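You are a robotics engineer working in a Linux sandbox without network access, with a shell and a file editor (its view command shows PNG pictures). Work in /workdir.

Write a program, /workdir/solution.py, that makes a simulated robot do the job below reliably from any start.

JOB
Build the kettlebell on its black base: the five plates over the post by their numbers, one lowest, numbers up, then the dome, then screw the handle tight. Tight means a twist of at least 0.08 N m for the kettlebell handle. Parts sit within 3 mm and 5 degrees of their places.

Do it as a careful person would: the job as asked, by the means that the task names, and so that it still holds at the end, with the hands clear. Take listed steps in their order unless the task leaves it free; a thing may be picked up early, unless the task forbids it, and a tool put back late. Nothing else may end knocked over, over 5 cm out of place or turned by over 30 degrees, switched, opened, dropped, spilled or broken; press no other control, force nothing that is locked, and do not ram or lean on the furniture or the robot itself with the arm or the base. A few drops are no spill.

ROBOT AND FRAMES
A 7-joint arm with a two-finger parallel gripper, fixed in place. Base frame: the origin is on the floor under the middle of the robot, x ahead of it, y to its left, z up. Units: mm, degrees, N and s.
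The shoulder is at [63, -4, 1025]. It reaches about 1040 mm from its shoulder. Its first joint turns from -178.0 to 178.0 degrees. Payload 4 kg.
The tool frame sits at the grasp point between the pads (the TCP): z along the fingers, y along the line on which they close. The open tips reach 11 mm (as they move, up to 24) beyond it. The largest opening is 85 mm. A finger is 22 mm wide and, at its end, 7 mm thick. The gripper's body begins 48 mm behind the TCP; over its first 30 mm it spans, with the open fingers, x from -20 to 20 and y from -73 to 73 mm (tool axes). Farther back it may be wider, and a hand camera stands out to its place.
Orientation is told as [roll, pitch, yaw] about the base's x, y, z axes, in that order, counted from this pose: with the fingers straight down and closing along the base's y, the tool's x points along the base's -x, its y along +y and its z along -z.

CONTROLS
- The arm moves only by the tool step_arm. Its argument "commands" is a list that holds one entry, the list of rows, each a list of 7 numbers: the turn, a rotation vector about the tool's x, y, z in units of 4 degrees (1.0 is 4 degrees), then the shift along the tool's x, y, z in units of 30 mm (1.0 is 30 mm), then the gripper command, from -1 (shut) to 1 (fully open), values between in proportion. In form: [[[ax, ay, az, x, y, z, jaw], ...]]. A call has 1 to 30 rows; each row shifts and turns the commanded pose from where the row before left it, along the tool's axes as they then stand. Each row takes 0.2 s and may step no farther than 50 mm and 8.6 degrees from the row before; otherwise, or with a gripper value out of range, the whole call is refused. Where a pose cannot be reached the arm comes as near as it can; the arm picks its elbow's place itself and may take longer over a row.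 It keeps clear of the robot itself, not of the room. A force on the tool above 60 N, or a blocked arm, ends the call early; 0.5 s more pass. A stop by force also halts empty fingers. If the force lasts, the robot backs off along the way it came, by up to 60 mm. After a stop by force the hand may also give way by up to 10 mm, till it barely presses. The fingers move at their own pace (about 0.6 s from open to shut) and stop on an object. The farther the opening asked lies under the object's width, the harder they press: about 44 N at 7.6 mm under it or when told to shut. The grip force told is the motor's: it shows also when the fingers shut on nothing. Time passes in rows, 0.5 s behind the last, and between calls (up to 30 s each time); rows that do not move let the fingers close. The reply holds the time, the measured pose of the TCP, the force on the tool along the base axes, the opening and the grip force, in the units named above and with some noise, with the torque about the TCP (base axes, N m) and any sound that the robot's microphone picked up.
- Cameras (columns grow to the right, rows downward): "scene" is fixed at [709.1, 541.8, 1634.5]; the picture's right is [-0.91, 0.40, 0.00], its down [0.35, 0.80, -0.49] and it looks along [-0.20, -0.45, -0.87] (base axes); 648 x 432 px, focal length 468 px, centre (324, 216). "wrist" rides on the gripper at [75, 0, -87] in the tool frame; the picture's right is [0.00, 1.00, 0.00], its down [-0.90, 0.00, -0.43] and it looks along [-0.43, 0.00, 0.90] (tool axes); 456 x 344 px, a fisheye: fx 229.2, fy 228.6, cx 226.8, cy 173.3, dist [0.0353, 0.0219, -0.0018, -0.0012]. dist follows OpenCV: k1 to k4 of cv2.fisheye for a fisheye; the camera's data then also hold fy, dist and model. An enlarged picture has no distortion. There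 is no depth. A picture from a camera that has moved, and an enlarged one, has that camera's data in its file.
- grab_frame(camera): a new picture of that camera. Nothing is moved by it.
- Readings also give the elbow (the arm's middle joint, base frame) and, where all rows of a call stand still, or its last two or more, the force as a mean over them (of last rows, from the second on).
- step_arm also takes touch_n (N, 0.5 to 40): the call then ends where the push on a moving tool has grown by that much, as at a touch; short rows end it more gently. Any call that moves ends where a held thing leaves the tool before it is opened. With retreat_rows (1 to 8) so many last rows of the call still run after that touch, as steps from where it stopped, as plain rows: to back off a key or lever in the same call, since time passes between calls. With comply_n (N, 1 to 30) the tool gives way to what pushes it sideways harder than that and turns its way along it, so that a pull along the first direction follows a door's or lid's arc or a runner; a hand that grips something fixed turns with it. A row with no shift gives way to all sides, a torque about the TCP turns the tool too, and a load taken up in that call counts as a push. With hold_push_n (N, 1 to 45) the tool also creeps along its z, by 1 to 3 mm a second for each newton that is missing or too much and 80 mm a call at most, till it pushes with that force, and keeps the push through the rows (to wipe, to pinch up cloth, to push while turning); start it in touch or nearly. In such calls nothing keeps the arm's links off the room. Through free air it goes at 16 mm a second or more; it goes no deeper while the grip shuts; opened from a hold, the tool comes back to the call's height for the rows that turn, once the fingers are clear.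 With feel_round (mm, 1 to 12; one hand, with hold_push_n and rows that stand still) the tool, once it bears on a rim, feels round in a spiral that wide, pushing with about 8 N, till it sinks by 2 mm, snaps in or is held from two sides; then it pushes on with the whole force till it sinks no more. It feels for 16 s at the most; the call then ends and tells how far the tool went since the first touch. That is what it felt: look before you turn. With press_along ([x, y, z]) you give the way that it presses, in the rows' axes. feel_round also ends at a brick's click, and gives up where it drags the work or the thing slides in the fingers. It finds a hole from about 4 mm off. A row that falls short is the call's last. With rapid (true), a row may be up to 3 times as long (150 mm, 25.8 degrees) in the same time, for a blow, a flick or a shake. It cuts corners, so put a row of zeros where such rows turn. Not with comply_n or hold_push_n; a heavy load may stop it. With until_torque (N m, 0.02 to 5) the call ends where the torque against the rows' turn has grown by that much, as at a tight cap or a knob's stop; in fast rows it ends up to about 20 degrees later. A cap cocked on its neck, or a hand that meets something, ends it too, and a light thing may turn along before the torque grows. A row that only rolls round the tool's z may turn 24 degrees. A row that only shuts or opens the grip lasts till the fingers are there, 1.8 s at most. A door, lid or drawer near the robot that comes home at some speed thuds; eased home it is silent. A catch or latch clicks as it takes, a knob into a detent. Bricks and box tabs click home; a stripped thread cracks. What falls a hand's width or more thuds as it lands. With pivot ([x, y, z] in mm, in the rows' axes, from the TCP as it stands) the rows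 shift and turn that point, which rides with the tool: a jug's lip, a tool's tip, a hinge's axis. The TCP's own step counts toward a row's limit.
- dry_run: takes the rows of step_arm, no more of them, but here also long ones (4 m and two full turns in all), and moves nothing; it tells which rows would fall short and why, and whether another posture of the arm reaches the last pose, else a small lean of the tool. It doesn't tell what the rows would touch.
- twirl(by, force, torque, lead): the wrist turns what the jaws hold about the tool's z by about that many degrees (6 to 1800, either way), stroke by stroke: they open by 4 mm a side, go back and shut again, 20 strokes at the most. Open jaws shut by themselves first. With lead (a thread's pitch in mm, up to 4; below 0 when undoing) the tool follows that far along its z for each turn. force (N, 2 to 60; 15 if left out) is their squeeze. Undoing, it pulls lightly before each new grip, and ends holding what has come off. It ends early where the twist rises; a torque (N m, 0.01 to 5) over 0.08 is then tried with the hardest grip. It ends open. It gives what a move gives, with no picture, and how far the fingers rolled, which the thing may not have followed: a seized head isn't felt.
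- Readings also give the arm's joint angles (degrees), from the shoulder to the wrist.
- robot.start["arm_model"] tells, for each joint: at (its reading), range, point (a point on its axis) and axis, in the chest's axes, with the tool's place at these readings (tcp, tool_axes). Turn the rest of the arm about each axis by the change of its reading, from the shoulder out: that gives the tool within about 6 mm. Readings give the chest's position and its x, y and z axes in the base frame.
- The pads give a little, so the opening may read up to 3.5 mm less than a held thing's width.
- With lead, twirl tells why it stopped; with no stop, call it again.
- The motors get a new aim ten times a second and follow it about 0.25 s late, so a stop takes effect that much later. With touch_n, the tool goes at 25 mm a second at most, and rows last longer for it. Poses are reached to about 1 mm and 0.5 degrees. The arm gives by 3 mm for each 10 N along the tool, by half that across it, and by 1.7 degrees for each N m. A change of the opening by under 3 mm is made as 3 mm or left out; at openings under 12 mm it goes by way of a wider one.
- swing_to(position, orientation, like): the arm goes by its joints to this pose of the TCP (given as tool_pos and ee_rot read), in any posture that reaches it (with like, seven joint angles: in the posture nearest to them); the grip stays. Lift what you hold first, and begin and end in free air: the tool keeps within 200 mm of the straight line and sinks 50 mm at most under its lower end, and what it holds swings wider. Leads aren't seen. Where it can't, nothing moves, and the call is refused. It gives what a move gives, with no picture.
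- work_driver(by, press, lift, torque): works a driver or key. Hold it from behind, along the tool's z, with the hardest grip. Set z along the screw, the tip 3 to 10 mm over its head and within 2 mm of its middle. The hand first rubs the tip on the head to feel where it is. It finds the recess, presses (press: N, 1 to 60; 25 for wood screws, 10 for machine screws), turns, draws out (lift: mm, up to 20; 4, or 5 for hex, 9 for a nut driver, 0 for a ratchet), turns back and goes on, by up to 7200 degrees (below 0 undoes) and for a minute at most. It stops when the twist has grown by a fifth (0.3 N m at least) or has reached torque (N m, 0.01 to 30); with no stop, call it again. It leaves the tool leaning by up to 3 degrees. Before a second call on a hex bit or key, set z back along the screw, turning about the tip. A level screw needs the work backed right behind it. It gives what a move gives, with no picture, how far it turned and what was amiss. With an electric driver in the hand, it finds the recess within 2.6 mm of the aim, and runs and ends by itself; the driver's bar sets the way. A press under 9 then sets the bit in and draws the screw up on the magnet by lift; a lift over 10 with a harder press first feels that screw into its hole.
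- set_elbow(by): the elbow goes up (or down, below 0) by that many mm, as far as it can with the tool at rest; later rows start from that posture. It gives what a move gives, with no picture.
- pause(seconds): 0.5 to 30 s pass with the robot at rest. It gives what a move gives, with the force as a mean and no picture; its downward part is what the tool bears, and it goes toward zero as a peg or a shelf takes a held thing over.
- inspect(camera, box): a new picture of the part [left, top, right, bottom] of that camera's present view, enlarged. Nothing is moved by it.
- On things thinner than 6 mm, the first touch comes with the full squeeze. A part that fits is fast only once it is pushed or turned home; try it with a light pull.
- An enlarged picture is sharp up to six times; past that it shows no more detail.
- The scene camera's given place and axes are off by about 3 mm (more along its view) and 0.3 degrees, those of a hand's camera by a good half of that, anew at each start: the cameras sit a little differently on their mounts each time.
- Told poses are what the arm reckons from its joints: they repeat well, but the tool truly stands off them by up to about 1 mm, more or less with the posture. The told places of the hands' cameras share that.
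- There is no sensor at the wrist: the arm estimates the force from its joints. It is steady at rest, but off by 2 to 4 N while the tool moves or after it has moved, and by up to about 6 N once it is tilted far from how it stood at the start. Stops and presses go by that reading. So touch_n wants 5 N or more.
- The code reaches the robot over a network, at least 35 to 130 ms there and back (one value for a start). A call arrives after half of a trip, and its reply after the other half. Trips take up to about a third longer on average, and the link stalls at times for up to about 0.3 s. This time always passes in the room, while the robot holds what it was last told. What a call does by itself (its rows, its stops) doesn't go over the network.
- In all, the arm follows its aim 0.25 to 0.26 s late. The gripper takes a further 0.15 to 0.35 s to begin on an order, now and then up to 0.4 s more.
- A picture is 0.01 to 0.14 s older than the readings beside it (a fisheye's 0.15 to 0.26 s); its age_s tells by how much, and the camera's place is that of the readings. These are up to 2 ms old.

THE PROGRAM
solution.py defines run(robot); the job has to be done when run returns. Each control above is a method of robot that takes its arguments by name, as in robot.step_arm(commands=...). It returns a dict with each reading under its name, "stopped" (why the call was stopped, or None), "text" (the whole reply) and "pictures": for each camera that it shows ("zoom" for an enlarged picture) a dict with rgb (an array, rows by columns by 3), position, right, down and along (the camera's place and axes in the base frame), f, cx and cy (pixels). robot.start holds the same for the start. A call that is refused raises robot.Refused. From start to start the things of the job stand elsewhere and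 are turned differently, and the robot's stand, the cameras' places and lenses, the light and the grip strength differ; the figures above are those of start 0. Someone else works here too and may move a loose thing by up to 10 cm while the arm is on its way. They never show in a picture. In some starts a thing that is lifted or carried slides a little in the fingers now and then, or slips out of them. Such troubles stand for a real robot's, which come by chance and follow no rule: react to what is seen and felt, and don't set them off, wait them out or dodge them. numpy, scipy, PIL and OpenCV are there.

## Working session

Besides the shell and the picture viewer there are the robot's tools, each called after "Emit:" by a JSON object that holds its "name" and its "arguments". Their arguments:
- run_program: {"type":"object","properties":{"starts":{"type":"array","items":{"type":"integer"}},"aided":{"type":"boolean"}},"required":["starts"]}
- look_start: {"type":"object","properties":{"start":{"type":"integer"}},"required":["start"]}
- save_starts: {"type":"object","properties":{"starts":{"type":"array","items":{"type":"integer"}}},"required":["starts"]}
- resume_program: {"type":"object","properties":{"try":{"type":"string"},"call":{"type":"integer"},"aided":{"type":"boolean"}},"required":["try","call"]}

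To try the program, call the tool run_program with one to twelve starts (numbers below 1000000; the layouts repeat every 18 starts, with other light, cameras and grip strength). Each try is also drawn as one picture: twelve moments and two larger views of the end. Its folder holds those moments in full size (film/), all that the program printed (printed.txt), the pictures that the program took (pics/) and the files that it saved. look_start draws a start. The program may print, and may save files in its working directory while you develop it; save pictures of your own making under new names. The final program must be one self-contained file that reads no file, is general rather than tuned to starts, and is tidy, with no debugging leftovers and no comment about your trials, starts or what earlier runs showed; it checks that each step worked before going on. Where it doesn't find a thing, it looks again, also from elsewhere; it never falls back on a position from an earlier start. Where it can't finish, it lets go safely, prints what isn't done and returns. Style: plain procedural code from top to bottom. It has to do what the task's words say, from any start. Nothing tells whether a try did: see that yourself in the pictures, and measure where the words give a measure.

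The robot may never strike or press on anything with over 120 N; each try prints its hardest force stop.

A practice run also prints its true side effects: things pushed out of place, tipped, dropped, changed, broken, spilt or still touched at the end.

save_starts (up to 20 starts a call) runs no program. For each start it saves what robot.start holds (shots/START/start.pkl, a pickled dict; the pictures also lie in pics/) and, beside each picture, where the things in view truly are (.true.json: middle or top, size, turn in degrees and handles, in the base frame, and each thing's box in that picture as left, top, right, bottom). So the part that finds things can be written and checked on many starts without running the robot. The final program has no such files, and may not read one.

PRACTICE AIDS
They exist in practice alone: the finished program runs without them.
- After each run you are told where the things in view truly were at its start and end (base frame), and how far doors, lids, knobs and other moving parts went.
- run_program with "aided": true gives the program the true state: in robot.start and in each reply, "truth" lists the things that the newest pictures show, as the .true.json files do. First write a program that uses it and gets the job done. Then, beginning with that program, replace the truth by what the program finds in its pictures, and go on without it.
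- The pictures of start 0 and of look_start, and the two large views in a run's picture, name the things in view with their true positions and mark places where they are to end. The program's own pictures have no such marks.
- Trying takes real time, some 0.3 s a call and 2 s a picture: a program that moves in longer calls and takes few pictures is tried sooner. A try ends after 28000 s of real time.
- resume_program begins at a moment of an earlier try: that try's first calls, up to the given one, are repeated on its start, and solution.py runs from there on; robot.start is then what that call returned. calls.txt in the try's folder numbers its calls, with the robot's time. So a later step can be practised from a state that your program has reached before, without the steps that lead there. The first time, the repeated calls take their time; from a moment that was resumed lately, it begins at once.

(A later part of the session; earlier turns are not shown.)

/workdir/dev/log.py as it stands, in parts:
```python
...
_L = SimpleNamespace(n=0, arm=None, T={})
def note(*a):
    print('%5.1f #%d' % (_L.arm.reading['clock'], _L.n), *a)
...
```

```bash
cd /workdir && cat dev/act.py
```

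```text
# ---------------------------------------------------------------- moving the hand
# A hand pose has the tool's axes, and its origin at GRIP_POINT between the fingertips. Its heading is the
# direction in which the camera stands out; its lean is a level vector, as long as the angle of the fingers.

GRIP_POINT = np.array([-4.0, 0.0, 23.0])
FINGERS_DOWN = np.diag([-1.0, 1.0, -1.0])
WRIST, REACH = np.array([4.0, 0.0, -332.5]), 728.0
LOOKING_LEAN = 28.0
TRAVEL = COUNTER + POST_HEIGHT + 27
AREAS = [((340, 20), (860, 500)), ((340, -400), (860, 80))]
VIEWPOINTS = [(400, 50), (330, -170), (330, 260)]
HAND_BALLS = np.array([(4, 0, -113, 42), (-41, 0, -125, 22), (84, 0, -124, 28), (4, 52, -80, 24), (4, -52, -80, 24),
                       (4, 30, -35, 15), (4, -30, -35, 15), (4, 28, -9, 11), (4, -28, -9, 11),
                       (4, 0, -180, 46), (4, 0, -255, 46), (*WRIST, 52)])


class Mishap(Exception):
    """A step did not come out as planned."""


def hand_axes(heading, lean):
    return turn(np.cross(unit(lean), Z), np.linalg.norm(lean)) @ turn(Z, heading - 180) @ FINGERS_DOWN


def heading_and_lean(pose):
    lean = (180 - tilt_of(pose)) * unit(pose[:3, 2] * [1, 1, 0])
    return bearing(hand_axes(0, np.zeros(3)) @ hand_axes(0, lean).T @ pose[:3, 0]), lean


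def leaning_hand(position, heading, lean=LOOKING_LEAN):
    return pose_of(position, hand_axes(heading, lean * direction(heading)))


def azimuth(arm, point):
    return bearing(point - arm.shoulder)


def tool_pose(reading):
    axes = Rotation.from_euler('xyz', reading['ee_rot'], degrees=True).as_matrix() @ FINGERS_DOWN
    return pose_of(reading['tool_pos'], axes)


def hand_pose(arm):
    return tool_pose(arm.reading) @ pose_of(GRIP_POINT)


def within_reach(arm, pose):
    """The pose, with the fingers leaning outward as far as the arm's length demands."""
    axis = np.cross(direction(azimuth(arm, pose[:3, 3])), Z)
    for angle in range(0, 30):
        eased = pose_of(pose[:3, 3], turn(axis, angle) @ pose[:3, :3])
        if np.linalg.norm(place(eased, WRIST) - arm.shoulder) < REACH:
            return eased
    raise Mishap('a place is out of reach')


def clearance(arm, pose, but=None):
    """The gap between the hand at a pose and the parts that stand about."""
    balls = place(pose, HAND_BALLS[:, :3])
    gap = np.min((balls[:, 2] - HAND_BALLS[:, 3] - COUNTER)[HAND_BALLS[:, 2] < -50])
    for name, part in arm.known.items():
        if name != but:
            shape = edge([(0, 0, 0), (0, 0, POST_HEIGHT)], tube=6) if name == 'base' else shape_of(name)
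            distance = np.linalg.norm(balls[:, None] - place(part, shape[:, :3]), axis=2)
            gap = min(gap, np.min(distance - HAND_BALLS[:, 3:] - np.abs(shape[:, 6])))
    return gap


def send(arm, rows, **options):
    """Run rows of turn (degrees) and shift (mm) along the tool's axes; tells whether they were stopped."""
    jaw = arm.opening / 42.5 - 1
    rows = [[*(float(v) / 4 for v in row[:3]), *(float(v) / 30 for v in row[3:]), float(jaw)] for row in rows]
    stopped = None
    while rows and not stopped:
        arm.reading = arm.robot.step_arm(commands=[rows[:30]], **options)
        rows, stopped = rows[30:], arm.reading['stopped']
    if arm.held and arm.reading['width'] < arm.held.width - 8:
        arm.fallen.add(arm.held.name)
        arm.held = None
        raise Mishap('the part slipped out of the fingers')
    if stopped and not options:
        raise Mishap(stopped)
    return bool(stopped)


def move(arm, goal, step=40.0, **options):
    """Move the hand's grip point straight to a pose, turning it the way that spares the last joint."""
    here = hand_pose(arm)
    (head0, lean0), (head1, lean1) = heading_and_lean(here), heading_and_lean(goal)
    head0, head1 = (azimuth(arm, p[:3, 3]) + wrap(h - azimuth(arm, p[:3, 3])) for p, h in ((here, head0), (goal, head1)))
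    shift = goal[:3, 3] - here[:3, 3]
    count = max(np.linalg.norm(shift) / step, (abs(head1 - head0) + np.linalg.norm(lean1 - lean0)) / 8)
    pace = np.ones(int(count) + 1) if options or count < 1 else np.r_[0.5, np.ones(int(count)), 0.5]
    rows = []
    for share in np.cumsum(pace) / pace.sum():
        there = pose_of(goal[:3, 3] - (1 - share) * shift,
                        hand_axes(head0 + share * (head1 - head0), lean0 + share * (lean1 - lean0)))
        change = pose_of(GRIP_POINT) @ np.linalg.inv(here) @ there @ pose_of(-GRIP_POINT)
        rows.append([*Rotation.from_matrix(change[:3, :3]).as_rotvec(degrees=True), *change[:3, 3]])
        here = there
    stopped = send(arm, rows if options else rows + [np.zeros(6)], **options)
    if not options and np.linalg.norm(hand_pose(arm)[:3, 3] - goal[:3, 3]) > 12:
        raise Mishap('the arm fell short of a pose')
    return stopped


def settle(arm, goal, step=40.0):
    """Move to a pose and take up what the arm's friction and sag leave over."""
    for _ in range(4):
        move(arm, goal, step)
        error = np.linalg.inv(goal) @ hand_pose(arm)
        if np.linalg.norm(error[:3, 3]) < 0.6 and Rotation.from_matrix(error[:3, :3]).magnitude() < np.radians(0.6):
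            break


def travel(arm, goal, step=40.0):
    """Rise clear of the post, then go over to a pose."""
    here = hand_pose(arm)
    if here[2, 3] < TRAVEL - 10 and np.linalg.norm(goal[:2, 3] - here[:2, 3]) > 25:
        move(arm, within_reach(arm, at_height(here, TRAVEL)), step)
    move(arm, within_reach(arm, goal), step)


def lower(arm, height, slack=3.0):
    """Go down gently till something is touched within slack of a height or below; returns the height reached."""
    start = hand_pose(arm)
    for push in (6, 9):
        if not move(arm, at_height(start, height - slack - 3), 2.5, touch_n=push):
            return -np.inf
        if hand_pose(arm)[2, 3] < height + slack:
            break
    return hand_pose(arm)[2, 3]


def set_opening(arm, opening):
    arm.opening = opening
    if opening:
        arm.held = None
    send(arm, [np.zeros(6)] * 2)


# ---------------------------------------------------------------- looking

def photograph(arm, points):
    """An enlarged picture from the hand's camera that takes in these points."""
    tool = tool_pose(arm.reading)
    eye = tool @ arm.mount
    uv = project(dict(arm.lens, right=eye[:3, 0], down=eye[:3, 1], along=eye[:3, 2], position=eye[:3, 3]), points)
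    size = np.array(arm.lens['rgb'].shape[1::-1])
    low = uv.min(0).clip(0, size - 60)
    box = [*low, *uv.max(0).clip(low + 60, size)]
    cam = dict(arm.robot.inspect(camera='wrist', box=[int(v) for v in box])['pictures']['zoom'])
    cam.update(position=cam['position'] + tool[:3, :3] @ arm.offset, tool=tool, width=arm.reading['width'],
               log=cv2.GaussianBlur(np.log(cam['rgb'].astype(np.float32) + 12), (0, 0), 0.8))
    return cam


def around(point, radius):
    return point + np.array(arc(radius, 0))


def search_counter(arm, cams, name, rests, loose=False):
    """A part's pose from pictures of the whole counter, or None; leads to the handle get a closer look."""
    if name != 'handle':
        pose, share = max((spot(cam, name, rests, *area, loose) for cam, area in zip(cams, AREAS)), key=lambda s: s[1])
        note('search', name, loose, round(share, 2), None if pose is None else np.round(middle_of(name, pose)))
        return pose if share > 0.55 else None
    leads = [lead for cam, area in zip(cams, AREAS) for lead in rough_poses(cam, name, rests, *area)[:8]
             if looks_right(cam, name, lead[1])]
    tried = []
    for _, lead in sorted(leads, key=lambda lead: -lead[0]):
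        middle = middle_of(name, lead)
        if len(tried) < 4 and all(np.linalg.norm(middle - other) > 40 for other in tried):
            tried.append(middle)
            pose, share = spot(photograph(arm, around(middle, 110)), name, rests, middle[:2] - 45, middle[:2] + 45, loose)
            note('lead', np.round(middle), loose, round(share, 2))
            if share > 0.66:
                return pose
    return None


def survey(arm, wanted, height=COUNTER):
    """Look over the whole counter, from one viewpoint after another, till the wanted parts are found."""
    for x, y in VIEWPOINTS:
        travel(arm, at_height(hand_pose(arm), max(hand_pose(arm)[2, 3], TRAVEL + 30)))
        move(arm, leaning_hand([x, y, COUNTER + 350], 0, 33))
        cams = [photograph(arm, [(u, v, COUNTER) for u in (low[0] - 30, (low[0] + high[0]) / 2, high[0] + 60)
                                 for v in (low[1] - 60, high[1] + 60)]) for low, high in AREAS]
        missing = []
        for name in wanted:
            pose = search_counter(arm, cams, name, resting(name, height))
            if pose is None and name in arm.fallen and height == COUNTER:
                pose = search_counter(arm, cams, name, propped(name), loose=True)
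            if pose is None:
                missing.append(name)
            else:
                arm.known[name] = pose
        wanted = missing
        if not wanted:
            return
    raise Mishap(f'cannot find {wanted}')


def look_at(arm, name, height=COUNTER):
    """From where the hand is, find a part near its last known place; returns its pose and the picture."""
    last, rests = middle_of(name, arm.known[name]), resting(name, height)
    loose = name in arm.fallen and height == COUNTER
    for reach in (25, 120):
        cam = photograph(arm, around(last, 65 + reach))
        pose, share = spot(cam, name, rests + [arm.known[name]] * loose, last[:2] - reach, last[:2] + reach, loose)
        note('look', name, reach, round(share, 2), None if pose is None else (np.round(middle_of(name, pose), 1), round(tilt_of(pose))))
        if share > 0.6:
            arm.known[name] = pose
            return pose, cam
    if height == COUNTER and name != 'base':
        del arm.known[name]
    raise Mishap(f'{name} is no longer where it was')


def calibrate(arm, name):
    """Find how far the camera sits off its told place, by viewing one plate from three headings."""
    if name not in arm.known:
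        survey(arm, [name])
    rows, seen = [], []
    for swing in (-75, 75, 0):
        middle = arm.known[name][:3, 3]
        travel(arm, leaning_hand([middle[0], middle[1], TRAVEL], azimuth(arm, middle) + swing))
        pose, cam = look_at(arm, name)
        seen.append(fit([cam], name, pose, rise=10, start=1.5)[0][:3, 3] - COUNTER * Z)
        rows.append(np.c_[X, Y, -cam['tool'][:3, :3]])
    rows, seen = np.vstack(rows), np.concatenate(seen)
    solution = np.linalg.lstsq(rows, seen, rcond=None)[0]
    note('calibrate', np.round(solution, 1), np.round(rows @ solution - seen, 1))
    if np.abs(rows @ solution - seen).max() > 2:
        raise Mishap('the views of the plate disagree')
    arm.offset = arm.offset + solution[2:]
    arm.known[name][:3, 3] = [*solution[:2], COUNTER]


def seat_height(count):
    """The height of the stack's top with so many parts on the base."""
    return COUNTER + BASE_HEIGHT + PLATE_HEIGHT * min(count, 5) + DOME_HEIGHT * (count > 5)


def top_of_stack(arm):
    """The name of the stack's top part and the height on which it rests."""
    return (arm.stacked[-1], seat_height(len(arm.stacked) - 1)) if arm.stacked else ('base', COUNTER)


def move_stack_to(arm, point):
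    for name, height in zip(['base', *arm.stacked], [COUNTER, *map(seat_height, range(6))]):
        arm.known[name] = pose_of([point[0], point[1], height], arm.known.get(name, np.eye(4))[:3, :3])


def find_stack(arm):
    name, height = top_of_stack(arm)
    survey(arm, [name], height)
    move_stack_to(arm, arm.known[name][:3, 3])


def check_stack(arm):
    """With an empty hand over the post: see that the top part sits round the post, and note where that is."""
    name, height = top_of_stack(arm)
    post = arm.known['base'][:3, 3]
    travel(arm, leaning_hand([post[0], post[1], TRAVEL + 10], azimuth(arm, post)))
    pose, cam = look_at(arm, name, height)
    if np.linalg.norm(pose[:2, 3] - post[:2]) > 8:
        post = pose[:3, 3]
        move_stack_to(arm, post)
        travel(arm, leaning_hand([post[0], post[1], TRAVEL + 10], azimuth(arm, post)))
        pose, cam = look_at(arm, name, height)
    pose, _ = fit([cam], name, pose, rise=10, start=1.5)
    tip = find_tip(cam, np.array([*pose[:2, 3], COUNTER + POST_HEIGHT]))
    note('stack', name, np.round(pose[:3, 3], 1), height, tip if tip is None else np.round(tip, 1))
    if tip is None or np.linalg.norm(tip[:2] - pose[:2, 3]) > 2.5 or abs(pose[2, 3] - height) > 4:
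        raise Mishap(f'{name} does not sit round the post')
    move_stack_to(arm, tip)


# ---------------------------------------------------------------- picking up

GRIPS = {'plate': (44, 34.0), 'dome': (52, 40.0), 'handle': (36, 20.5)}
UPENDING_ROLL, BAR_DEPTH = 15.0, 18.0
PITCH, THREAD_LEAD_IN, STROKE_END, TIGHT = 2.0, 7.0, -110.0, 0.3


def grip_sizes(name):
    """The opening with which the fingers go round a part, and the one that they read when they hold it."""
    return GRIPS.get(name, GRIPS['plate'])


def plan_grip(arm, name, pose, style):
    """The hand's pose that grips a part: leaning outward with the camera on top, as far as the part allows."""
    level = levelled(name, pose)
    outward, along = azimuth(arm, level[:3, 3]), bearing(level[:3, 0])
    if name == 'dome':
        grips = [leaning_hand(place(level, 15 * Z), outward + swing) for swing in range(-80, 81, 20)]
    elif name != 'handle':
        grips = [leaning_hand(place(level, 3.3 * Z), along + swing) for swing in (90, -90)]
    else:
        bar, grips = place(level, BAR_HEIGHT * Z), []
        for heading in (along, along + 180):
            off = np.radians(outward - heading)
            lean = LOOKING_LEAN * np.cos(off) * direction(heading)
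            if tilt_of(level) < 45:
                depth, lean = BAR_DEPTH, lean * (style == 'shift')
            elif style == 'shift':
                depth, lean = 5, lean + 12 * np.sin(off) * direction(heading + 90)
            else:
                depth, lean = 4, -UPENDING_ROLL * unit(level[:3, 2] * [1, 1, 0])
            grips.append(pose_of(bar - depth * Z, hand_axes(heading, lean)))

    def cost(grip):
        swing = abs(wrap(heading_and_lean(grip)[0] - outward))
        stretch = np.linalg.norm(place(grip, WRIST) - arm.shoulder) - REACH
        return swing + 20 * max(0, 8 - clearance(arm, grip, name)) + 1000 * (swing > 150) + 50 * max(0, stretch)
    return min((pose @ np.linalg.inv(level) @ grip for grip in grips), key=cost)


def approach(arm, name, style):
    """Look at a part from above and again from close by; returns its pose and the hand's pose to grip it."""
    if name not in arm.known:
        survey(arm, [name])
    arm.opening = grip_sizes(name)[0]
    for _ in range(3):
        upright = name == 'handle' and tilt_of(arm.known[name]) < 45
        grip = plan_grip(arm, name, arm.known[name], style)
        aside = 110 * upright * grip[:3, 1] * np.sign(grip[:3, 1] @ (arm.shoulder - grip[:3, 3]))
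< truncated lines 331-378 >
...t(away) + 2 * Z), 4)
    move(arm, within_reach(arm, shifted(hand_pose(arm), 25 * Z)), 12)


def held_pose(arm):
    return hand_pose(arm) @ arm.held.inside


def hand_for(arm, position, heading):
    """The hand's pose that holds the part level with its origin at a position."""
    axes = leaning_hand(position, heading, LOOKING_LEAN * (arm.held.name != 'handle'))[:3, :3]
    axes = rotation_between(axes @ arm.held.inside[:3, 2], Z) @ axes
    return pose_of(position - axes @ arm.held.inside[:3, 3], axes)


def see_held(arm):
    """Measure how the held part sits in the hand; returns the picture."""
    name, pose = arm.held.name, held_pose(arm)
    cam = photograph(arm, around(middle_of(name, pose), 72 if name == 'handle' else 62))
    pose, share = max((fit([cam], name, pose, rise=4, lean=4, start=start) for start in (2, 5)), key=lambda f: f[1])
    inside = np.linalg.inv(cam['tool'] @ pose_of(GRIP_POINT)) @ pose
    note('held', name, round(share, 2), np.round(inside[:3, 3] - arm.held.inside[:3, 3], 1),
         np.round(Rotation.from_matrix(inside[:3, :3] @ arm.held.inside[:3, :3].T).as_rotvec(degrees=True), 1))
    if share < 0.5:
        raise Mishap(f'cannot see how {name} sits in the hand')
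    arm.held.inside = inside
    return cam


def set_down(arm, goal):
    """Stand the held part at a pose on the counter and open the fingers."""
    name, hand = arm.held.name, goal @ np.linalg.inv(arm.held.inside)
    settle(arm, shifted(hand, 14 * Z), 20)
    short = lower(arm, hand[2, 3], 6) - hand[2, 3]
    note('set down', name, round(short, 1))
    if abs(short) > 10:
        raise Mishap(f'{name} did not come to rest on the counter')
    move(arm, shifted(hand_pose(arm), 0.7 * Z))
    set_opening(arm, grip_sizes(name)[0] + 8 * (name == 'handle'))
    arm.known[name] = goal


def put_back(arm):
    """Set the held part down where it was taken from."""
    hand = arm.held.home @ np.linalg.inv(arm.held.inside)
    travel(arm, at_height(hand, max(hand_pose(arm)[2, 3], hand[2, 3] + 30)), 25)
    set_down(arm, arm.held.home)
    rise(arm)


def rise(arm):
    """Go straight up, till the fingers and what they hold are clear of the stack."""
    hand = hand_pose(arm)
    hanging = max(0, hand[2, 3] - held_pose(arm)[2, 3] - 12) if arm.held else 0
    if hand[2, 3] < TRAVEL + hanging:
        move(arm, within_reach(arm, at_height(hand, TRAVEL + hanging)), 20)


# ---------------------------------------------------------------- plates and dome

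def post_top(arm):
    return np.array([*arm.known['base'][:2, 3], COUNTER + POST_HEIGHT])


def aim_at_post(arm):
    """Bring the held part's hole just over the post, by sighting the post through it."""
    heading, blind = azimuth(arm, post_top(arm)), 0
    rise(arm)
    move(arm, hand_for(arm, post_top(arm) + 20 * Z, heading), 30)
    for _ in range(7):
        settle(arm, hand_for(arm, post_top(arm) + (12 if blind == 0 else 8) * Z, heading))
        cam = see_held(arm)
        tip = find_tip(cam, post_top(arm), (arm.held.name, held_pose(arm)))
        if tip is None:
            blind += 1
            if blind > 1:
                return False
            continue
        move_stack_to(arm, tip)
        note('aim', np.round(tip, 1), np.round(held_pose(arm)[:3, 3] - tip, 1), round(tilt_of(held_pose(arm)), 1))
        if np.linalg.norm(held_pose(arm)[:2, 3] - tip[:2]) < 2 and tilt_of(held_pose(arm)) < 2.5:
            settle(arm, hand_for(arm, tip + 5 * Z, heading))
            return True
    return False


def press_down(arm, count, **options):
    send(arm, [np.zeros(6)] * count, hold_push_n=10, press_along=(-hand_pose(arm)[2, :3]).tolist(), **options)


def slide_down_post(arm):
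    """Lower the held part along the post till it rests on the stack."""
    seat = seat_height(len(arm.stacked))
    for _ in range(4):
        lower(arm, hand_pose(arm)[2, 3] - held_pose(arm)[2, 3] + seat)
        gap = held_pose(arm)[2, 3] - seat
        note('down', round(gap, 1), arm.reading['force'])
        if abs(gap) < 3.5:
            return
        if gap < 0:
            break
        if gap + seat > COUNTER + POST_HEIGHT - 3:
            press_down(arm, 3, feel_round=4)
        else:
            press_down(arm, 5, comply_n=4)
    raise Mishap(f'{arm.held.name} did not go down the post')


def stack_part(arm, name):
    if name in arm.stacked:
        try:
            find_stack(arm)
            return check_stack(arm)
        except Mishap:
            arm.stacked.remove(name)
            arm.known.pop(name, None)
            arm.fallen.add(name)
    if not arm.held:
        pick_up(arm, name)
    try:
        if not aim_at_post(arm):
            find_stack(arm)
            raise Mishap('the post was not under the hole')
        slide_down_post(arm)
    except Mishap:
        if not arm.held and np.linalg.norm((hand_pose(arm)[:3, 3] - post_top(arm))[:2]) < 12:
            arm.stacked.append(name)
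        raise
    pose = held_pose(arm)
    move(arm, shifted(hand_pose(arm), Z))
    set_opening(arm, grip_sizes(name)[0])
    arm.stacked.append(name)
    arm.known[name] = pose
    check_stack(arm)


# ---------------------------------------------------------------- the handle

def free_place(arm):
    """Of the places that the plates have left, a near one that is well clear of the stack."""
    return 20 * X + max(arm.vacant, key=lambda p: min(np.linalg.norm((p - post_top(arm))[:2]), 300) - 0.3 * abs(p[1] + 100)
                        - max(0, np.linalg.norm((p - arm.shoulder)[:2]) - 520))


def shift_handle(arm, target):
    """Carry the handle as it lies or stands to a free place, with its bar pointing outward."""
    pick_up(arm, 'handle', 'shift')
    home, hand = arm.held.home, hand_pose(arm)
    heading = heading_and_lean(home @ np.linalg.inv(arm.held.inside))[0]
    axes = turn(Z, azimuth(arm, target) - heading) @ home[:3, :3]
    goal = pose_of([*(target - axes @ (50 * Z))[:2], home[2, 3]], axes)
    path = np.linspace(middle_of('handle', home), target, 20)
    lift = POST_HEIGHT + 15 if np.linalg.norm((path - post_top(arm))[:, :2], axis=1).min() < 135 else 50
    there = shifted(goal @ np.linalg.inv(arm.held.inside), lift * Z)
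    move(arm, within_reach(arm, at_height(hand, max(hand[2, 3], there[2, 3]))), 20)
    move(arm, there, 25)
    set_down(arm, goal)
    rise(arm)


def upend_handle(arm, target):
    """Take the lying handle by its bar, roll it about the bar and stand it on its hub."""
    pick_up(arm, 'handle', 'upend')
    home, outward = arm.held.home, azimuth(arm, target)
    heading = heading_and_lean(hand_pose(arm))[0]
    side = np.sign(np.cross(direction(heading), -home[:3, 2])[2])
    goals = [pose_of([*target[:2], COUNTER], turn(Z, bearing(home[:3, 0]) + outward + side * swing - heading))
             for swing in (35, 50, 20)]
    goal = max(goals, key=lambda g: min(clearance(arm, shifted(g @ np.linalg.inv(arm.held.inside), 30 * Z)), 30))
    note('upend', side, [round(clearance(arm, shifted(g @ np.linalg.inv(arm.held.inside), 30 * Z))) for g in goals])
    move(arm, at_height(hand_pose(arm), COUNTER + BAR_HEIGHT + 20), 20)
    move(arm, shifted(goal @ np.linalg.inv(arm.held.inside), 24 * Z), 20)
    see_held(arm)
    set_down(arm, goal)
    hand = hand_pose(arm)
    move(arm, shifted(hand, -45 * unit(hand[:3, 2] * [1, 1, 0])), 15)
    move(arm, at_height(hand_pose(arm), TRAVEL + 30))


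def stand_handle_ready(arm):
    """Get the handle to stand on its hub in a free place, where it can be taken from straight above."""
    if arm.held:
        put_back(arm)
    if 'handle' not in arm.known:
        survey(arm, ['handle'])
    target, pose = free_place(arm), arm.known['handle']
    if np.linalg.norm((middle_of('handle', pose) - target)[:2]) > 50 or not lies_level('handle', pose):
        shift_handle(arm, target)
    if tilt_of(arm.known['handle']) > 45:
        upend_handle(arm, target)


def twist(arm, angle, per_row=6.0, **options):
    """Turn the hand clockwise about its axis, following the thread down; tells whether the torque stopped it."""
    count = int(np.ceil(abs(angle) / per_row))
    return send(arm, [[0, 0, angle / count, 0, 0, PITCH * angle / count / 360]] * count, **options)


def swing_left(arm):
    """How much farther the hand may turn clockwise."""
    return wrap(heading_and_lean(hand_pose(arm))[0] - azimuth(arm, post_top(arm))) - STROKE_END


def start_thread(arm):
    """Set the handle on the post and turn it till the thread holds it."""
    stand_handle_ready(arm)
    find_post(arm)
    pick_up(arm, 'handle', 'screw')
    if tilt_of(arm.held.home) > 45:
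        raise Mishap('the handle did not stay upright')
    post, planned = post_top(arm), arm.held.inside
    heading = azimuth(arm, post) + STROKE_END + 265
    move(arm, within_reach(arm, at_height(hand_pose(arm), hand_for(arm, post + 16 * Z, heading)[2, 3])), 25)
    move(arm, within_reach(arm, hand_for(arm, post + 16 * Z, heading)), 25)
    settle(arm, hand_for(arm, post + 6 * Z, heading))
    cam = photograph(arm, around(post + 40 * Z, 70))
    pose, share = fit([cam], 'handle', held_pose(arm), rise=0.5, lean=0.3, start=3)
    slide = (pose[:3, 3] - held_pose(arm)[:3, 3]) @ pose[:3, 0]
    dome, seen = fit([dict(cam, tube=spine_of(pose))], 'dome', arm.known['dome'], rise=0.5, start=2)
    note('over post', round(share, 2), round(slide, 1), round(seen, 2), np.round(dome[:2, 3] - post[:2], 1))
    lower(arm, hand_pose(arm)[2, 3] - 6 - THREAD_LEAD_IN)
    note('on post', np.round(held_pose(arm)[:3, 3] - post, 1), arm.reading['force'])
    if held_pose(arm)[2, 3] > post[2] - 3:
        press_down(arm, 3, feel_round=6)
        note('felt', np.round(held_pose(arm)[:3, 3] - post, 1), arm.reading['force'])
    if not -3 > held_pose(arm)[2, 3] - post[2] > -THREAD_LEAD_IN - 6:
        raise Mishap('the handle did not go onto the post')
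    stopped = twist(arm, swing_left(arm), hold_push_n=8, until_torque=0.5)
    note('first stroke', stopped, np.round(held_pose(arm)[:3, 3] - post, 1), arm.reading['force'])
    before = hand_pose(arm)
    caught = move(arm, shifted(before, 16 * Z), 1.5, touch_n=20)
    note('pull', caught, np.round(hand_pose(arm)[:3, 3] - before[:3, 3], 1), arm.reading['force'])
    if not caught:
        raise Mishap('the thread did not catch')
    move(arm, shifted(before, Z))


def let_go_of_bar(arm):
    set_opening(arm, 50)
    move(arm, within_reach(arm, at_height(hand_pose(arm), COUNTER + POST_HEIGHT + BAR_HEIGHT + 11)), 20)


def regrip_bar(arm):
    """Let go of the handle on the post, turn the hand back by half a turn and grip the bar again."""
    post, heading = post_top(arm), heading_and_lean(hand_pose(arm))[0]
    heading += 180 * (swing_left(arm) < 85)
    let_go_of_bar(arm)
    axes = hand_axes(heading, np.zeros(3))
    grip = pose_of(post + (BAR_HEIGHT - BAR_DEPTH - THREAD_LEAD_IN - 4) * Z + axes @ (GRIP_POINT * X), axes)
    move(arm, within_reach(arm, at_height(grip, hand_pose(arm)[2, 3])))
    settle(arm, grip, 12)
    set_opening(arm, 0)
    if abs(arm.reading['width'] - grip_sizes('handle')[1]) > 3:
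        raise Mishap('the grip on the bar failed')


def tighten(arm):
    """Screw the handle down, stroke by stroke, till the torque rises twice at the same angle."""
    for _ in range(14):
        regrip_bar(arm)
        while swing_left(arm) > 3 and twist(arm, swing_left(arm), until_torque=TIGHT):
            note('stop', round(swing_left(arm), 1), arm.reading['torque'], arm.reading['width'])
            twist(arm, -6, 3)
            note('back', round(swing_left(arm), 1), arm.reading['torque'], arm.reading['width'])
            firm = twist(arm, 18, 1.5, until_torque=TIGHT)
            note('again', firm, round(swing_left(arm), 1), arm.reading['torque'], arm.reading['width'])
            if firm:
                let_go_of_bar(arm)
                return
        note('stroke', round(swing_left(arm), 1), arm.reading['force'], arm.reading['torque'], arm.reading['width'])
    raise Mishap('the handle does not get tight')


def check_handle(arm):
    """From the side, see that the handle stands on the dome."""
    post, heading = post_top(arm), heading_and_lean(hand_pose(arm))[0]
    pose = pose_of([*post[:2], seat_height(6)], turn(Z, heading))
    aside = direction(heading + 90) * np.sign(direction(heading + 90) @ (arm.shoulder - post))
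    here = hand_pose(arm)
    move(arm, within_reach(arm, shifted(pose_of(here[:3, 3], hand_axes(heading, np.zeros(3))), 130 * aside + 15 * Z)))
    pose, share = fit([photograph(arm, around(middle_of('handle', pose), 85))], 'handle', pose, rise=8)
    note('handle', round(share, 2), np.round(pose[:3, 3] - [*post[:2], seat_height(6)], 1))


# ---------------------------------------------------------------- the job

def set_up(robot):
    start = robot.start
    lens = start['pictures']['wrist']
    eye = pose_of(lens['position'], np.c_[lens['right'], lens['down'], lens['along']])
    shoulder = np.array(start['chest position']) + [start['arm_model']['point'][0][0], 0, 0]
    return SimpleNamespace(robot=robot, reading=start, lens=lens, mount=np.linalg.inv(tool_pose(start)) @ eye,
                           offset=np.zeros(3), shoulder=shoulder, opening=85, held=None, known={}, stacked=[],
                           vacant=[], fallen=set(), stack_seen=True)


def unfold(arm):
    goal = leaning_hand([*VIEWPOINTS[0], COUNTER + 350], 0, 33) @ pose_of(-GRIP_POINT)
    angles = Rotation.from_matrix(goal[:3, :3] @ FINGERS_DOWN).as_euler('xyz', degrees=True)
    arm.reading = arm.robot.swing_to(position=goal[:3, 3].tolist(), orientation=angles.tolist(),
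                                     like=[azimuth(arm, goal[:3, 3]), 0, 0, 100, 0, 50, 0])


def find_parts(arm):
    survey(arm, [name for name in (*PLATE_RADIUS, 'base', 'dome', 'handle') if name not in arm.known])
    arm.vacant = [arm.known[number][:3, 3].copy() for number in PLATE_RADIUS]


def find_post(arm):
    if not arm.stack_seen:
        find_stack(arm)
    arm.stack_seen = False
    check_stack(arm)
    arm.stack_seen = True


def attempt(arm, step, *arguments):
    """Try a step till it works, a few times at most, drawing back after each mishap."""
    for _ in range(6):
        try:
            step(arm, *arguments)
            return True
        except (Mishap, arm.robot.Refused) as trouble:
            print(f'{step.__name__}{arguments}: {trouble}')
        try:
            if not arm.held:
                set_opening(arm, max(arm.opening, arm.reading['width'] + 10))
            rise(arm)
        except (Mishap, arm.robot.Refused) as trouble:
            print(f'drawing back: {trouble}')
    return False


def run(robot):
    arm = set_up(robot)
    steps = [(unfold,), (find_parts,), (calibrate, 1), (find_post,),
             *((stack_part, name) for name in (*PLATE_RADIUS, 'dome')), (start_thread,), (tighten,), (check_handle,)]
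    for step in steps:
        if not attempt(arm, *step):
            print('not done', step)
            return
    print('done')
```

```bash
cd /workdir && cat dev/log.py dev/ev.py dev/mont.py; ls runs | tail -20
```

```text
import pickle as _pk
_L = SimpleNamespace(n=0, arm=None, T={})
def note(*a):
    print('%5.1f #%d' % (_L.arm.reading['clock'], _L.n), *a)
_set_up, _photo, _send = set_up, photograph, send
class _Spy:
    def __init__(s, r): s.r = r; s.start = r.start; s.Refused = r.Refused
    def __getattr__(s, k):
        def f(**kw):
            r = getattr(s.r, k)(**kw)
            if r.get('truth'): _L.T = {t['name']: t for t in r['truth']}
            if 'tool_pos' in r:
                with open('moves.txt', 'a') as o:
                    print(r['clock'], k, len(kw.get('commands', [[]])[0]), {a: b for a, b in kw.items() if a != 'commands'}, r['tool_pos'], r['ee_rot'], 'F', r['force'], 'T', r['torque'], 'w', r['width'], r['finger_force'], r['joint angles'], r['stopped'],
                          [l for l in r['text'].split('\n') if l.split(':')[0] not in ('clock', 'tool_pos', 'ee_rot', 'force', 'torque', 'width', 'finger_force', 'joint angles', 'elbow', 'chest position', 'chest axes', 'mean force', "joints allow a turn about the tool's z of") and not l.startswith('stopped')], file=o)
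            return r
        return f
def set_up(robot):
    _L.arm = _set_up(_Spy(robot)); return _L.arm
def photograph(arm, points):
    import sys
    cam = _photo(arm, points); _L.n += 1
    _pk.dump(dict(cam={k: v for k, v in cam.items() if k != 'log'}, truth=_L.T, known={k: v.copy() for k, v in arm.known.items()}, held=arm.held and dict(vars(arm.held)), stacked=list(arm.stacked), who=sys._getframe(1).f_code.co_name, clock=arm.reading['clock']), open('c%03d.pkl' % _L.n, 'wb'))
    return cam
import sys,pickle,time; sys.path.insert(0,'/workdir/dev')
from see import *
R0=np.diag([-1.,1,-1])
STARTS=[18,19,20,22,23,26,27,28,29,31,32,35]
COL={1:'red',2:'orange',3:'yellow',4:'green',5:'blue'}
def tname(n): return COL[n]+' weight plate' if n in COL else 'kettlebell '+n
def load(f,reading=None):
    r=pickle.load(open(f,'rb')); cam=dict(list(r['pictures'].values())[0]); rd=reading or r['reading']
    cam['tool']=pose_of(rd['tool_pos'],Rotation.from_euler('xyz',rd['ee_rot'],degrees=True).as_matrix()@R0); cam['width']=rd['width']
    cam['log']=cv2.GaussianBlur(np.log(cam['rgb'].astype(np.float32) + 12), (0, 0), 0.8)
    return cam,{t['name']:t for t in r.get('truth',[])}
UP=pose_of([0,0,COUNTER]); LY=pose_of([0,0,COUNTER+LYING_HUB_HEIGHT],turn(X,LYING_TILT))
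def draw(cam,name,pose,im=None,k=2,col=(255,0,255)):
    if im is None: im=cv2.resize(cam['rgb'],None,fx=k,fy=k,interpolation=cv2.INTER_CUBIC); im=np.clip(im*(140/np.percentile(im,80)),0,255).astype(np.uint8)
    P,_,_=outline(name,pose,cam['position']); v=in_view(cam,P)
    for (u,w),s in zip((project(cam,P)+0.5)*k-0.5,v): cv2.circle(im,(int(round(u)),int(round(w))),1,col if s else (0,255,255),-1)
    return im
def mont(f,ims,cols):
    h=max(i.shape[0] for i in ims);w=max(i.shape[1] for i in ims)
    W=np.zeros((h*((len(ims)+cols-1)//cols),w*cols,3),np.uint8)
    for j,i in enumerate(ims): W[(j//cols)*h:(j//cols)*h+i.shape[0],(j%cols)*w:(j%cols)*w+i.shape[1]]=i
    cv2.imwrite(f,W[...,::-1])
def note(*a): pass
import see; see.note=note
def lc(f):
    d=pickle.load(open(f,'rb')); cam=d['cam']; cam['log']=cv2.GaussianBlur(np.log(cam['rgb'].astype(np.float32) + 12), (0, 0), 0.8); return cam,d
def tpose(d,n):
    t=d['truth'][tname(n)]; c=np.array(t['centre'])
    if n=='handle':
        R=turn(Z,t['yaw'])@turn(X,t['tilt']); return pose_of(c-R@np.array([0,0,53.]),R)
    return pose_of(c-Z*{'base':56,'dome':13}.get(n,5),turn(Z,t['yaw']))
import sys,pickle,numpy as np
from PIL import Image, ImageDraw
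def load(f):
    if f.endswith('.pkl'):
        r=pickle.load(open(f,'rb')); p=r['pictures']; return Image.fromarray(list(p.values())[0]['rgb'])
    return Image.open(f).convert('RGB')
cols=int(sys.argv[2]); sz=int(sys.argv[3]); fs=sys.argv[4:]
ims=[load(f) for f in fs]
ims=[im.resize((sz,int(sz*im.height/im.width)),Image.LANCZOS) for im in ims]
h=max(i.height for i in ims)
W=Image.new('RGB',(cols*sz,h*((len(ims)+cols-1)//cols)))
for j,im in enumerate(ims):
    ImageDraw.Draw(im).text((3,3),fs[j].split('/')[-1],fill=(255,0,255))
    W.paste(im,((j%cols)*sz,(j//cols)*h))
W.save(sys.argv[1])
005_start14
006_start3
007_start3
008_start3
009_start3
010_start3
011_start18
011_start19
011_start20
011_start22
011_start23
011_start26
011_start27
011_start28
011_start29
011_start31
011_start32
011_start35
012_start36
012_start46
```

```bash
cd /workdir && sed -n 325,385p dev/act.py; cat runs/012_start46/printed.txt | head -80
```

```text
        survey(arm, [name])
    arm.opening = grip_sizes(name)[0]
    for _ in range(3):
        upright = name == 'handle' and tilt_of(arm.known[name]) < 45
        grip = plan_grip(arm, name, arm.known[name], style)
        aside = 110 * upright * grip[:3, 1] * np.sign(grip[:3, 1] @ (arm.shoulder - grip[:3, 3]))
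        travel(arm, shifted(at_height(grip, TRAVEL + 10 * upright), aside))
        pose, cam = look_at(arm, name)
        last, grip = grip, plan_grip(arm, name, pose, style)
        if np.linalg.norm(grip[:3, 3] - last[:3, 3]) < 20 and grip[:3, 0] @ last[:3, 0] > 0.9:
            break
    else:
        raise Mishap(f'{name} does not keep still')
    up = pose[:3, :3] @ levelled(name, pose)[2, :3]
    move(arm, within_reach(arm, shifted(grip, (45 if upright else 32) * up)))
    cams = [cam] * (name == 'handle') + [photograph(arm, around(middle_of(name, pose), 75))]
    pose, share = fit(cams, name, pose, rise=5, lean=5, start=3)
    note('free', name, round(share, 2), np.round(middle_of(name, pose), 1), round(tilt_of(pose), 1))
    if lies_level(name, pose):
        pose, share = fit(cams, name, levelled(name, pose), rise=0.5, start=2)
    note('close', name, round(share, 2), np.round(middle_of(name, pose), 1))
    if share < 0.5:
        raise Mishap(f'{name} is not under the fingers')
    arm.known[name] = pose
    return pose, plan_grip(arm, name, pose, style)


def pick_up(arm, name, style=None):
    """Grip a part (a plate through its windows, the dome by its boss, the handle by its bar) and lift it a little."""
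    pose, grip = approach(arm, name, style)
    upright = name == 'handle' and tilt_of(pose) < 45
    up, spare = pose[:3, :3] @ levelled(name, pose)[2, :3], {'dome': 4, 'handle': 1.5}.get(name, 2.5)
    settle(arm, shifted(grip, (33 if upright else 18) * up))
    if lies_level(name, pose) and not upright:
        short = lower(arm, grip[2, 3]) - grip[2, 3]
        move(arm, shifted(grip, (np.clip(short, -4, 20) + spare) * up))
    else:
        move(arm, shifted(grip, spare * up), 3, touch_n=8)
        short = (hand_pose(arm)[:3, 3] - grip[:3, 3]) @ up - spare
    note('touch', name, round(short, 1))
    if abs(short) > 4:
        raise Mishap(f'the fingers did not get down beside {name}')
    set_opening(arm, 0)
    note('grip', name, arm.reading['width'], np.round(hand_pose(arm)[:3, 3] - grip[:3, 3], 1))
    if abs(arm.reading['width'] - grip_sizes(name)[1]) > 3:
        raise Mishap(f'the grip on {name} failed')
    inside = np.linalg.inv(hand_pose(arm)) @ pose
    inside[1, 3] -= place(inside, BAR_HEIGHT * Z * (name == 'handle'))[1]
    arm.held = SimpleNamespace(name=name, width=arm.reading['width'], inside=inside, home=levelled(name, pose))
    del arm.known[name]
    if name == 'dome' and 'handle' in arm.known:
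        away = min((pose[:3, 3] - spine_of(arm.known['handle'])) * [1, 1, 0], key=np.linalg.norm)
        if np.linalg.norm(away) < 60:
            move(arm, shifted(hand_pose(arm), (62 - np.linalg.norm(away)) * unit(away) + 2 * Z), 4)
    move(arm, within_reach(arm, shifted(hand_pose(arm), 25 * Z)), 12)


def held_pose(arm):
    return hand_pose(arm) @ arm.held.inside


 10.5 #3 lead [ 736. -112.  810.] 0.63
 10.5 #3 survey {1: ([512.0, 76.0, 765.0], 0.81), 2: ([529.0, 397.0, 765.0], 0.69), 4: ([696.0, 345.0, 765.0], 0.67), 5: ([485.0, 225.0, 765.0], 0.66), 'base': ([681.0, 184.0, 765.0], 0.84), 'dome': ([651.0, 28.0, 764.0], 0.92), 3: ([506.0, -151.0, 765.0], 0.77), 'handle': ([741.0, -111.0, 810.0], 0.63)}
 23.1 #4 look 1 25 0.95 [513.   74.5 765.2]
 29.9 #5 look 1 25 0.91 [510.1  74.5 765.3]
 34.4 #6 look 1 25 0.91 [511.8  75.3 765.2]
 34.4 #6 calibrate [ 5.116e+02  7.410e+01 -5.000e-01  1.400e+00  3.000e-01] [-0.  -0.2  0.1  0.1 -0.1 -0.1 -0.1  0.2  0. ]
 37.4 #7 look base 25 0.99 [680.9 182.1 764.9]
 37.4 #7 tip 0.92
 37.4 #7 stack base [680.9 182.1 759.8] 760.0 [680.9 181.6 873. ]
 40.0 #8 look 1 25 0.89 [511.2  74.3 765.1]
 42.6 #9 close 1 0.91 [511.5  73.7 764.1]
 46.6 #9 touch 1 -0.1
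 49.6 #9 grip 1 34.0 [-0.5 -0.4  2.4]
 58.0 #10 held 1 0.95 [ 0.1  1.  -0.2] [ 0.1 -1.   0.6]
 58.0 #10 tip 0.93
 58.0 #10 aim [680.7 181.9 873. ] [ 0.4 -1.4  8.1] 1.1
 69.9 #10 down 1 -0.8 [0.4, 0.9, -1.5]
 74.2 #11 look 1 25 0.88 [681.2 182.3 786.7]
 74.2 #11 tip 0.88
 74.2 #11 stack 1 [681.1 182.3 781.2] 782.0 [680.8 181.8 873. ]
 79.8 #12 look 2 25 0.86 [528.1 394.2 765. ]
 81.9 #13 close 2 0.9 [528.7 394.2 764.4]
 89.1 #13 touch 2 -0.4
 91.7 #13 grip 2 34.0 [ 0.  -0.3  1.9]
103.2 #14 held 2 0.95 [0.8 1.1 1. ] [ 0.5 -0.3  0.2]
103.2 #14 tip 0.83
103.2 #14 aim [680.8 181.8 873. ] [ 1.4 -1.   7.8] 0.6
104.5 #15 held 2 0.96 [ 0.  -0.2 -0. ] [-0.2 -0.5  0.1]
104.5 #15 tip 0.81
104.5 #15 aim [680.8 182.3 873. ] [-0.6 -0.2  7.8] 0.8
117.7 #15 down 2 -1.1 [0.6, 1.2, -1.8]
121.8 #16 look 2 25 0.88 [680.6 182.3 796.8]
121.8 #16 tip 0.91
121.8 #16 stack 2 [680.6 182.3 791.5] 792.0 [681.1 182.  873. ]
125.4 #17 look 3 25 0.87 [ 504.6 -154.3  764.8]
127.5 #18 close 3 0.9 [ 504.4 -154.9  763.8]
134.4 #18 touch 3 0.1
137.4 #18 grip 3 34.0 [-0.9  0.   2.5]
145.5 #19 held 3 0.95 [0.5 1.6 0.6] [ 0.6 -0.5  0.3]
145.5 #19 tip 0.93
145.5 #19 aim [680.8 181.8 873. ] [ 1.1 -1.4  7.5] 1.0
146.9 #20 held 3 0.96 [ 0.1 -0.4 -0.4] [-0.2 -0.1 -0.2]
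146.9 #20 tip 0.93
146.9 #20 aim [680.6 182.  873. ] [-0.1 -0.3  8.4] 0.1
156.3 #20 down 3 -1.0 [-0.2, 0.2, -1.3]
160.4 #21 look 3 25 0.88 [681.3 182.4 806.5]
160.4 #21 tip 0.91
160.4 #21 stack 3 [681.2 182.4 800.7] 802.0 [680.7 181.9 873. ]
163.0 #22 look 4 25 0.81 [694.6 342.5 764.9]
165.3 #23 close 4 0.89 [694.2 341.6 764.2]
170.4 #23 touch 4 -0.3
172.9 #23 grip 4 34.0 [0.1 0.1 1.8]
180.5 #24 held 4 0.97 [-0.5  1.2  0.2] [ 0.  -0.9  0.4]
180.5 #24 tip 0.93
180.5 #24 aim [680.5 181.6 873. ] [ 0.4 -1.5  7.5] 1.2
181.8 #25 held 4 0.97 [ 0.5 -0.4 -0.1] [ 0.2 -0.1  0.1]
181.8 #25 tip 0.93
181.8 #25 aim [680.2 182.1 873. ] [ 0.3 -0.4  8.4] 0.5
189.7 #25 down 4 -1.1 [0.4, 1.3, -2.6]
193.8 #26 look 4 25 0.91 [680.6 182.3 816.6]
193.8 #26 tip 0.93
193.8 #26 stack 4 [680.5 182.3 810.9] 812.0 [680.7 182.3 873. ]
196.4 #27 look 5 25 0.85 [484.3 222.9 765.1]
198.7 #28 close 5 0.92 [484.2 222.8 764.1]
205.7 #28 touch 5 -0.1
208.1 #28 grip 5 34.0 [ 0.7 -0.4  2.7]
215.0 #29 held 5 0.97 [-0.1  1.1  0.3] [ 0.1 -0.8  0.6]
215.0 #29 tip 0.94
215.0 #29 aim [680.7 181.8 873. ] [-0.  -0.5  7.4] 0.9
223.1 #29 down 5 -1.1 [1.0, 1.1, -0.3]
226.9 #30 look 5 25 0.75 [680.5 181.2 827.3]
226.9 #30 tip 0.92
226.9 #30 stack 5 [680.7 181.3 823.6] 822.0 [680.7 181.8 873. ]
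229.4 #31 look dome 25 0.96 [649.9  25.8 764.9]
231.5 #32 close dome 0.95 [649.7  25.5 764.8]
237.9 #32 touch dome -1.1
240.8 #32 grip dome 41.6 [-0.2 -1.2  2.7]
248.6 #33 held dome 0.98 [-0.1  1.2  0.3] [-0.7 -0.7  2.4]
248.6 #33 tip 0.92
248.6 #33 aim [680.9 182.  873. ] [ 0.5 -1.3  7.3] 1.1
```

```bash
cd /workdir && python - <<'E'
s=open('dev/log.py').read()
s=s.replace("""    print('%5.1f #%d' % (_L.arm.reading['clock'], _L.n), *a)
""","""    with open('notes.txt', 'a') as o: print('%5.1f #%d' % (_L.arm.reading['clock'], _L.n), *a, file=o)
_print = print
def print(*a, **k):
    if 'file' not in k: note('PRINT', *a)
    _print(*a, **k)
""")
open('dev/log.py','w').write(s)
E
cat dev/see.py dev/act.py dev/log.py > solution.py; python -c "import solution"
```

```text
(no output)
```

Emit:
{"name": "run_program", "arguments": {"starts": [36,46,39], "aided": true}}

```text
start 36: the program ran to its end; ended at 604 s after 319 calls; force stops 0; side effects: none; picture: runs/013_start36/film.png
truly, at the start (base frame, mm): kettlebell base middle [674.0, 41.0, 816.0], turned 17.0 degrees; red weight plate middle [540.0, -15.0, 765.0], turned -79.0 degrees; orange weight plate middle [535.0, 317.0, 765.0], turned -15.0 degrees; yellow weight plate middle [550.0, -184.0, 765.0], turned -102.0 degrees; green weight plate middle [681.0, 318.0, 765.0], turned 94.0 degrees; blue weight plate middle [625.0, 182.0, 765.0], turned 1.0 degrees; kettlebell dome middle [687.0, -85.0, 773.0], turned -179.0 degrees; kettlebell handle middle [759.0, -201.0, 776.0], turned 159.0 degrees
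truly, at the end (base frame, mm): kettlebell base middle [562.0, -184.0, 816.0], turned -8.0 degrees; red weight plate middle [563.0, -184.0, 787.0], turned -112.0 degrees; orange weight plate middle [562.0, -184.0, 797.0], turned -111.0 degrees; yellow weight plate middle [561.0, -184.0, 807.0], turned -111.0 degrees; green weight plate middle [562.0, -184.0, 817.0], turned 69.0 degrees; blue weight plate middle [562.0, -184.0, 827.0], turned -112.0 degrees; kettlebell dome middle [561.0, -184.0, 845.0], turned 148.0 degrees; kettlebell handle middle [562.0, -184.0, 918.0], turned 126.0 degrees
truly, parts that move: top left drawer unit drawer slides from 0 (shut) to 455 (open) mm: 0 at the start, 0 to 0 on the way, 0 at the end; second left drawer unit drawer slides from 0 (shut) to 455 (open) mm: 0 at the start, 0 to 0 on the way, 0 at the end; dial turns from 0 (shut) to 355 (open) degrees: 0 at the start, 0 to 0 on the way, 0 at the end; third left drawer unit drawer slides from 0 (shut) to 455 (open) mm: 0 at the start, 0 to 0 on the way, 0 at the end; water cooler cool paddle turns from 0 (shut) to 22 (open) degrees: -0 at the start, -0 to -0 on the way, -0 at the end
stack_part(2,): the part slipped out of the fingers
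stack_part(4,): the part slipped out of the fingers
stack_part('dome',): dome does not sit round the post
start_thread(): dome does not sit round the post
start_thread(): dome does not sit round the post
start_thread(): dome does not sit round the post
start_thread(): the thread did not catch
drawing back: stopped in row 4: the arm was blocked; the commanded pose is now the measured one
start_thread(): the arm fell short of a pose
drawing back: the part slipped out of the fingers
start_thread(): cannot find ['handle']
not done (<function start_thread at 0x7faf42408f40>,)

start 46: the program ran to its end; ended at 1024 s after 329 calls; force stops 0; side effects: none; picture: runs/013_start46/film.png
truly, at the start (base frame, mm): kettlebell base middle [681.0, 183.0, 816.0], turned -153.0 degrees; red weight plate middle [511.0, 75.0, 765.0], turned -96.0 degrees; orange weight plate middle [528.0, 395.0, 765.0], turned 36.0 degrees; yellow weight plate middle [505.0, -154.0, 765.0], turned 139.0 degrees; green weight plate middle [694.0, 343.0, 765.0], turned -83.0 degrees; blue weight plate middle [484.0, 224.0, 765.0], turned -91.0 degrees; kettlebell dome middle [650.0, 27.0, 773.0], turned 157.0 degrees; kettlebell handle middle [742.0, -112.0, 813.0], turned 0.0 degrees
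truly, at the end (base frame, mm): kettlebell base middle [541.0, -127.0, 816.0], turned -160.0 degrees; red weight plate middle [541.0, -128.0, 787.0], turned -81.0 degrees; orange weight plate middle [542.0, -128.0, 797.0], turned -80.0 degrees; yellow weight plate middle [541.0, -127.0, 807.0], turned 100.0 degrees; green weight plate middle [542.0, -127.0, 817.0], turned -81.0 degrees; blue weight plate middle [541.0, -127.0, 827.0], turned -81.0 degrees; kettlebell dome middle [541.0, -127.0, 845.0], turned 164.0 degrees; kettlebell handle middle [541.0, -127.0, 918.0], turned -25.0 degrees
truly, parts that move: top left drawer unit drawer slides from 0 (shut) to 455 (open) mm: 0 at the start, 0 to 0 on the way, 0 at the end; second left drawer unit drawer slides from 0 (shut) to 455 (open) mm: 0 at the start, 0 to 0 on the way, 0 at the end; dial turns from 0 (shut) to 355 (open) degrees: 0 at the start, 0 to 0 on the way, 0 at the end; third left drawer unit drawer slides from 0 (shut) to 455 (open) mm: 0 at the start, 0 to 0 on the way, 0 at the end; left counter cupboard door turns from 0 (shut) to 108 (open) degrees: 0 at the start, 0 to 0 on the way, 0 at the end; spray bottle trigger turns from 0 (shut) to 20 (open) degrees: -0 at the start, -0 to -0 on the way, -0 at the end
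start_thread(): the thread did not catch
drawing back: stopped in row 4: the arm was blocked; the commanded pose is now the measured one
start_thread(): the arm fell short of a pose
drawing back: the part slipped out of the fingers
start_thread(): cannot find ['handle']
start_thread(): cannot find ['handle']
start_thread(): cannot find ['handle']
start_thread(): cannot find ['handle']
not done (<function start_thread at 0x7f8c0c158f40>,)

start 39: the program ran to its end; ended at 544 s after 331 calls; force stops 0; side effects: kb handle is still touched; picture: runs/013_start39/film.png
truly, at the start (base frame, mm): kettlebell base middle [668.0, 101.0, 816.0], turned -64.0 degrees; red weight plate middle [518.0, -20.0, 765.0], turned 98.0 degrees; orange weight plate middle [498.0, 305.0, 765.0], turned -142.0 degrees; yellow weight plate middle [498.0, -235.0, 765.0], turned -75.0 degrees; green weight plate middle [664.0, 260.0, 765.0], turned -118.0 degrees; blue weight plate middle [460.0, 117.0, 765.0], turned 81.0 degrees; kettlebell dome middle [695.0, -50.0, 773.0], turned -74.0 degrees; kettlebell handle middle [659.0, -238.0, 776.0], turned 160.0 degrees
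truly, at the end (base frame, mm): kettlebell base middle [668.0, 101.0, 816.0], turned -64.0 degrees; red weight plate middle [668.0, 101.0, 787.0], turned 99.0 degrees; orange weight plate middle [669.0, 101.0, 797.0], turned -81.0 degrees; yellow weight plate middle [667.0, 101.0, 807.0], turned -80.0 degrees; green weight plate middle [668.0, 101.0, 817.0], turned -81.0 degrees; blue weight plate middle [668.0, 101.0, 827.0], turned 100.0 degrees; kettlebell dome middle [668.0, 101.0, 845.0], turned -62.0 degrees; kettlebell handle middle [580.0, -93.0, 941.0], turned -146.0 degrees; sponge middle [790.0, -310.0, 776.0]; tea tin middle [902.0, -28.0, 1216.0], turned -80.0 degrees; tea towel middle [871.0, 113.0, 763.0], its own corners [[757.0, -54.0, 761.0], [761.0, -53.0, 763.0], [760.0, -46.0, 764.0], [760.0, -41.0, 766.0]], 26% lying open; kitchen timer middle [892.0, 132.0, 1177.0], turned -90.0 degrees; lid middle [902.0, -28.0, 1267.0], turned -80.0 degrees; dial middle [892.0, 132.0, 1208.0], turned to 0.0 degrees (shut 0.0, open 355.0)
truly, parts that move: top left drawer unit drawer slides from 0 (shut) to 455 (open) mm: 0 at the start, 0 to 0 on the way, 0 at the end; second left drawer unit drawer slides from 0 (shut) to 455 (open) mm: 0 at the start, 0 to 0 on the way, 0 at the end; dial turns from 0 (shut) to 355 (open) degrees: 0 at the start, 0 to 0 on the way, 0 at the end; third left drawer unit drawer slides from 0 (shut) to 455 (open) mm: 0 at the start, 0 to 0 on the way, 0 at the end
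stack_part(2,): the part slipped out of the fingers
start_thread(): the arm fell short of a pose
start_thread(): the arm fell short of a pose
start_thread(): the arm fell short of a pose
start_thread(): the arm fell short of a pose
start_thread(): the arm fell short of a pose
start_thread(): the arm fell short of a pose
not done (<function start_thread at 0x7fddb53d0f40>,)
```

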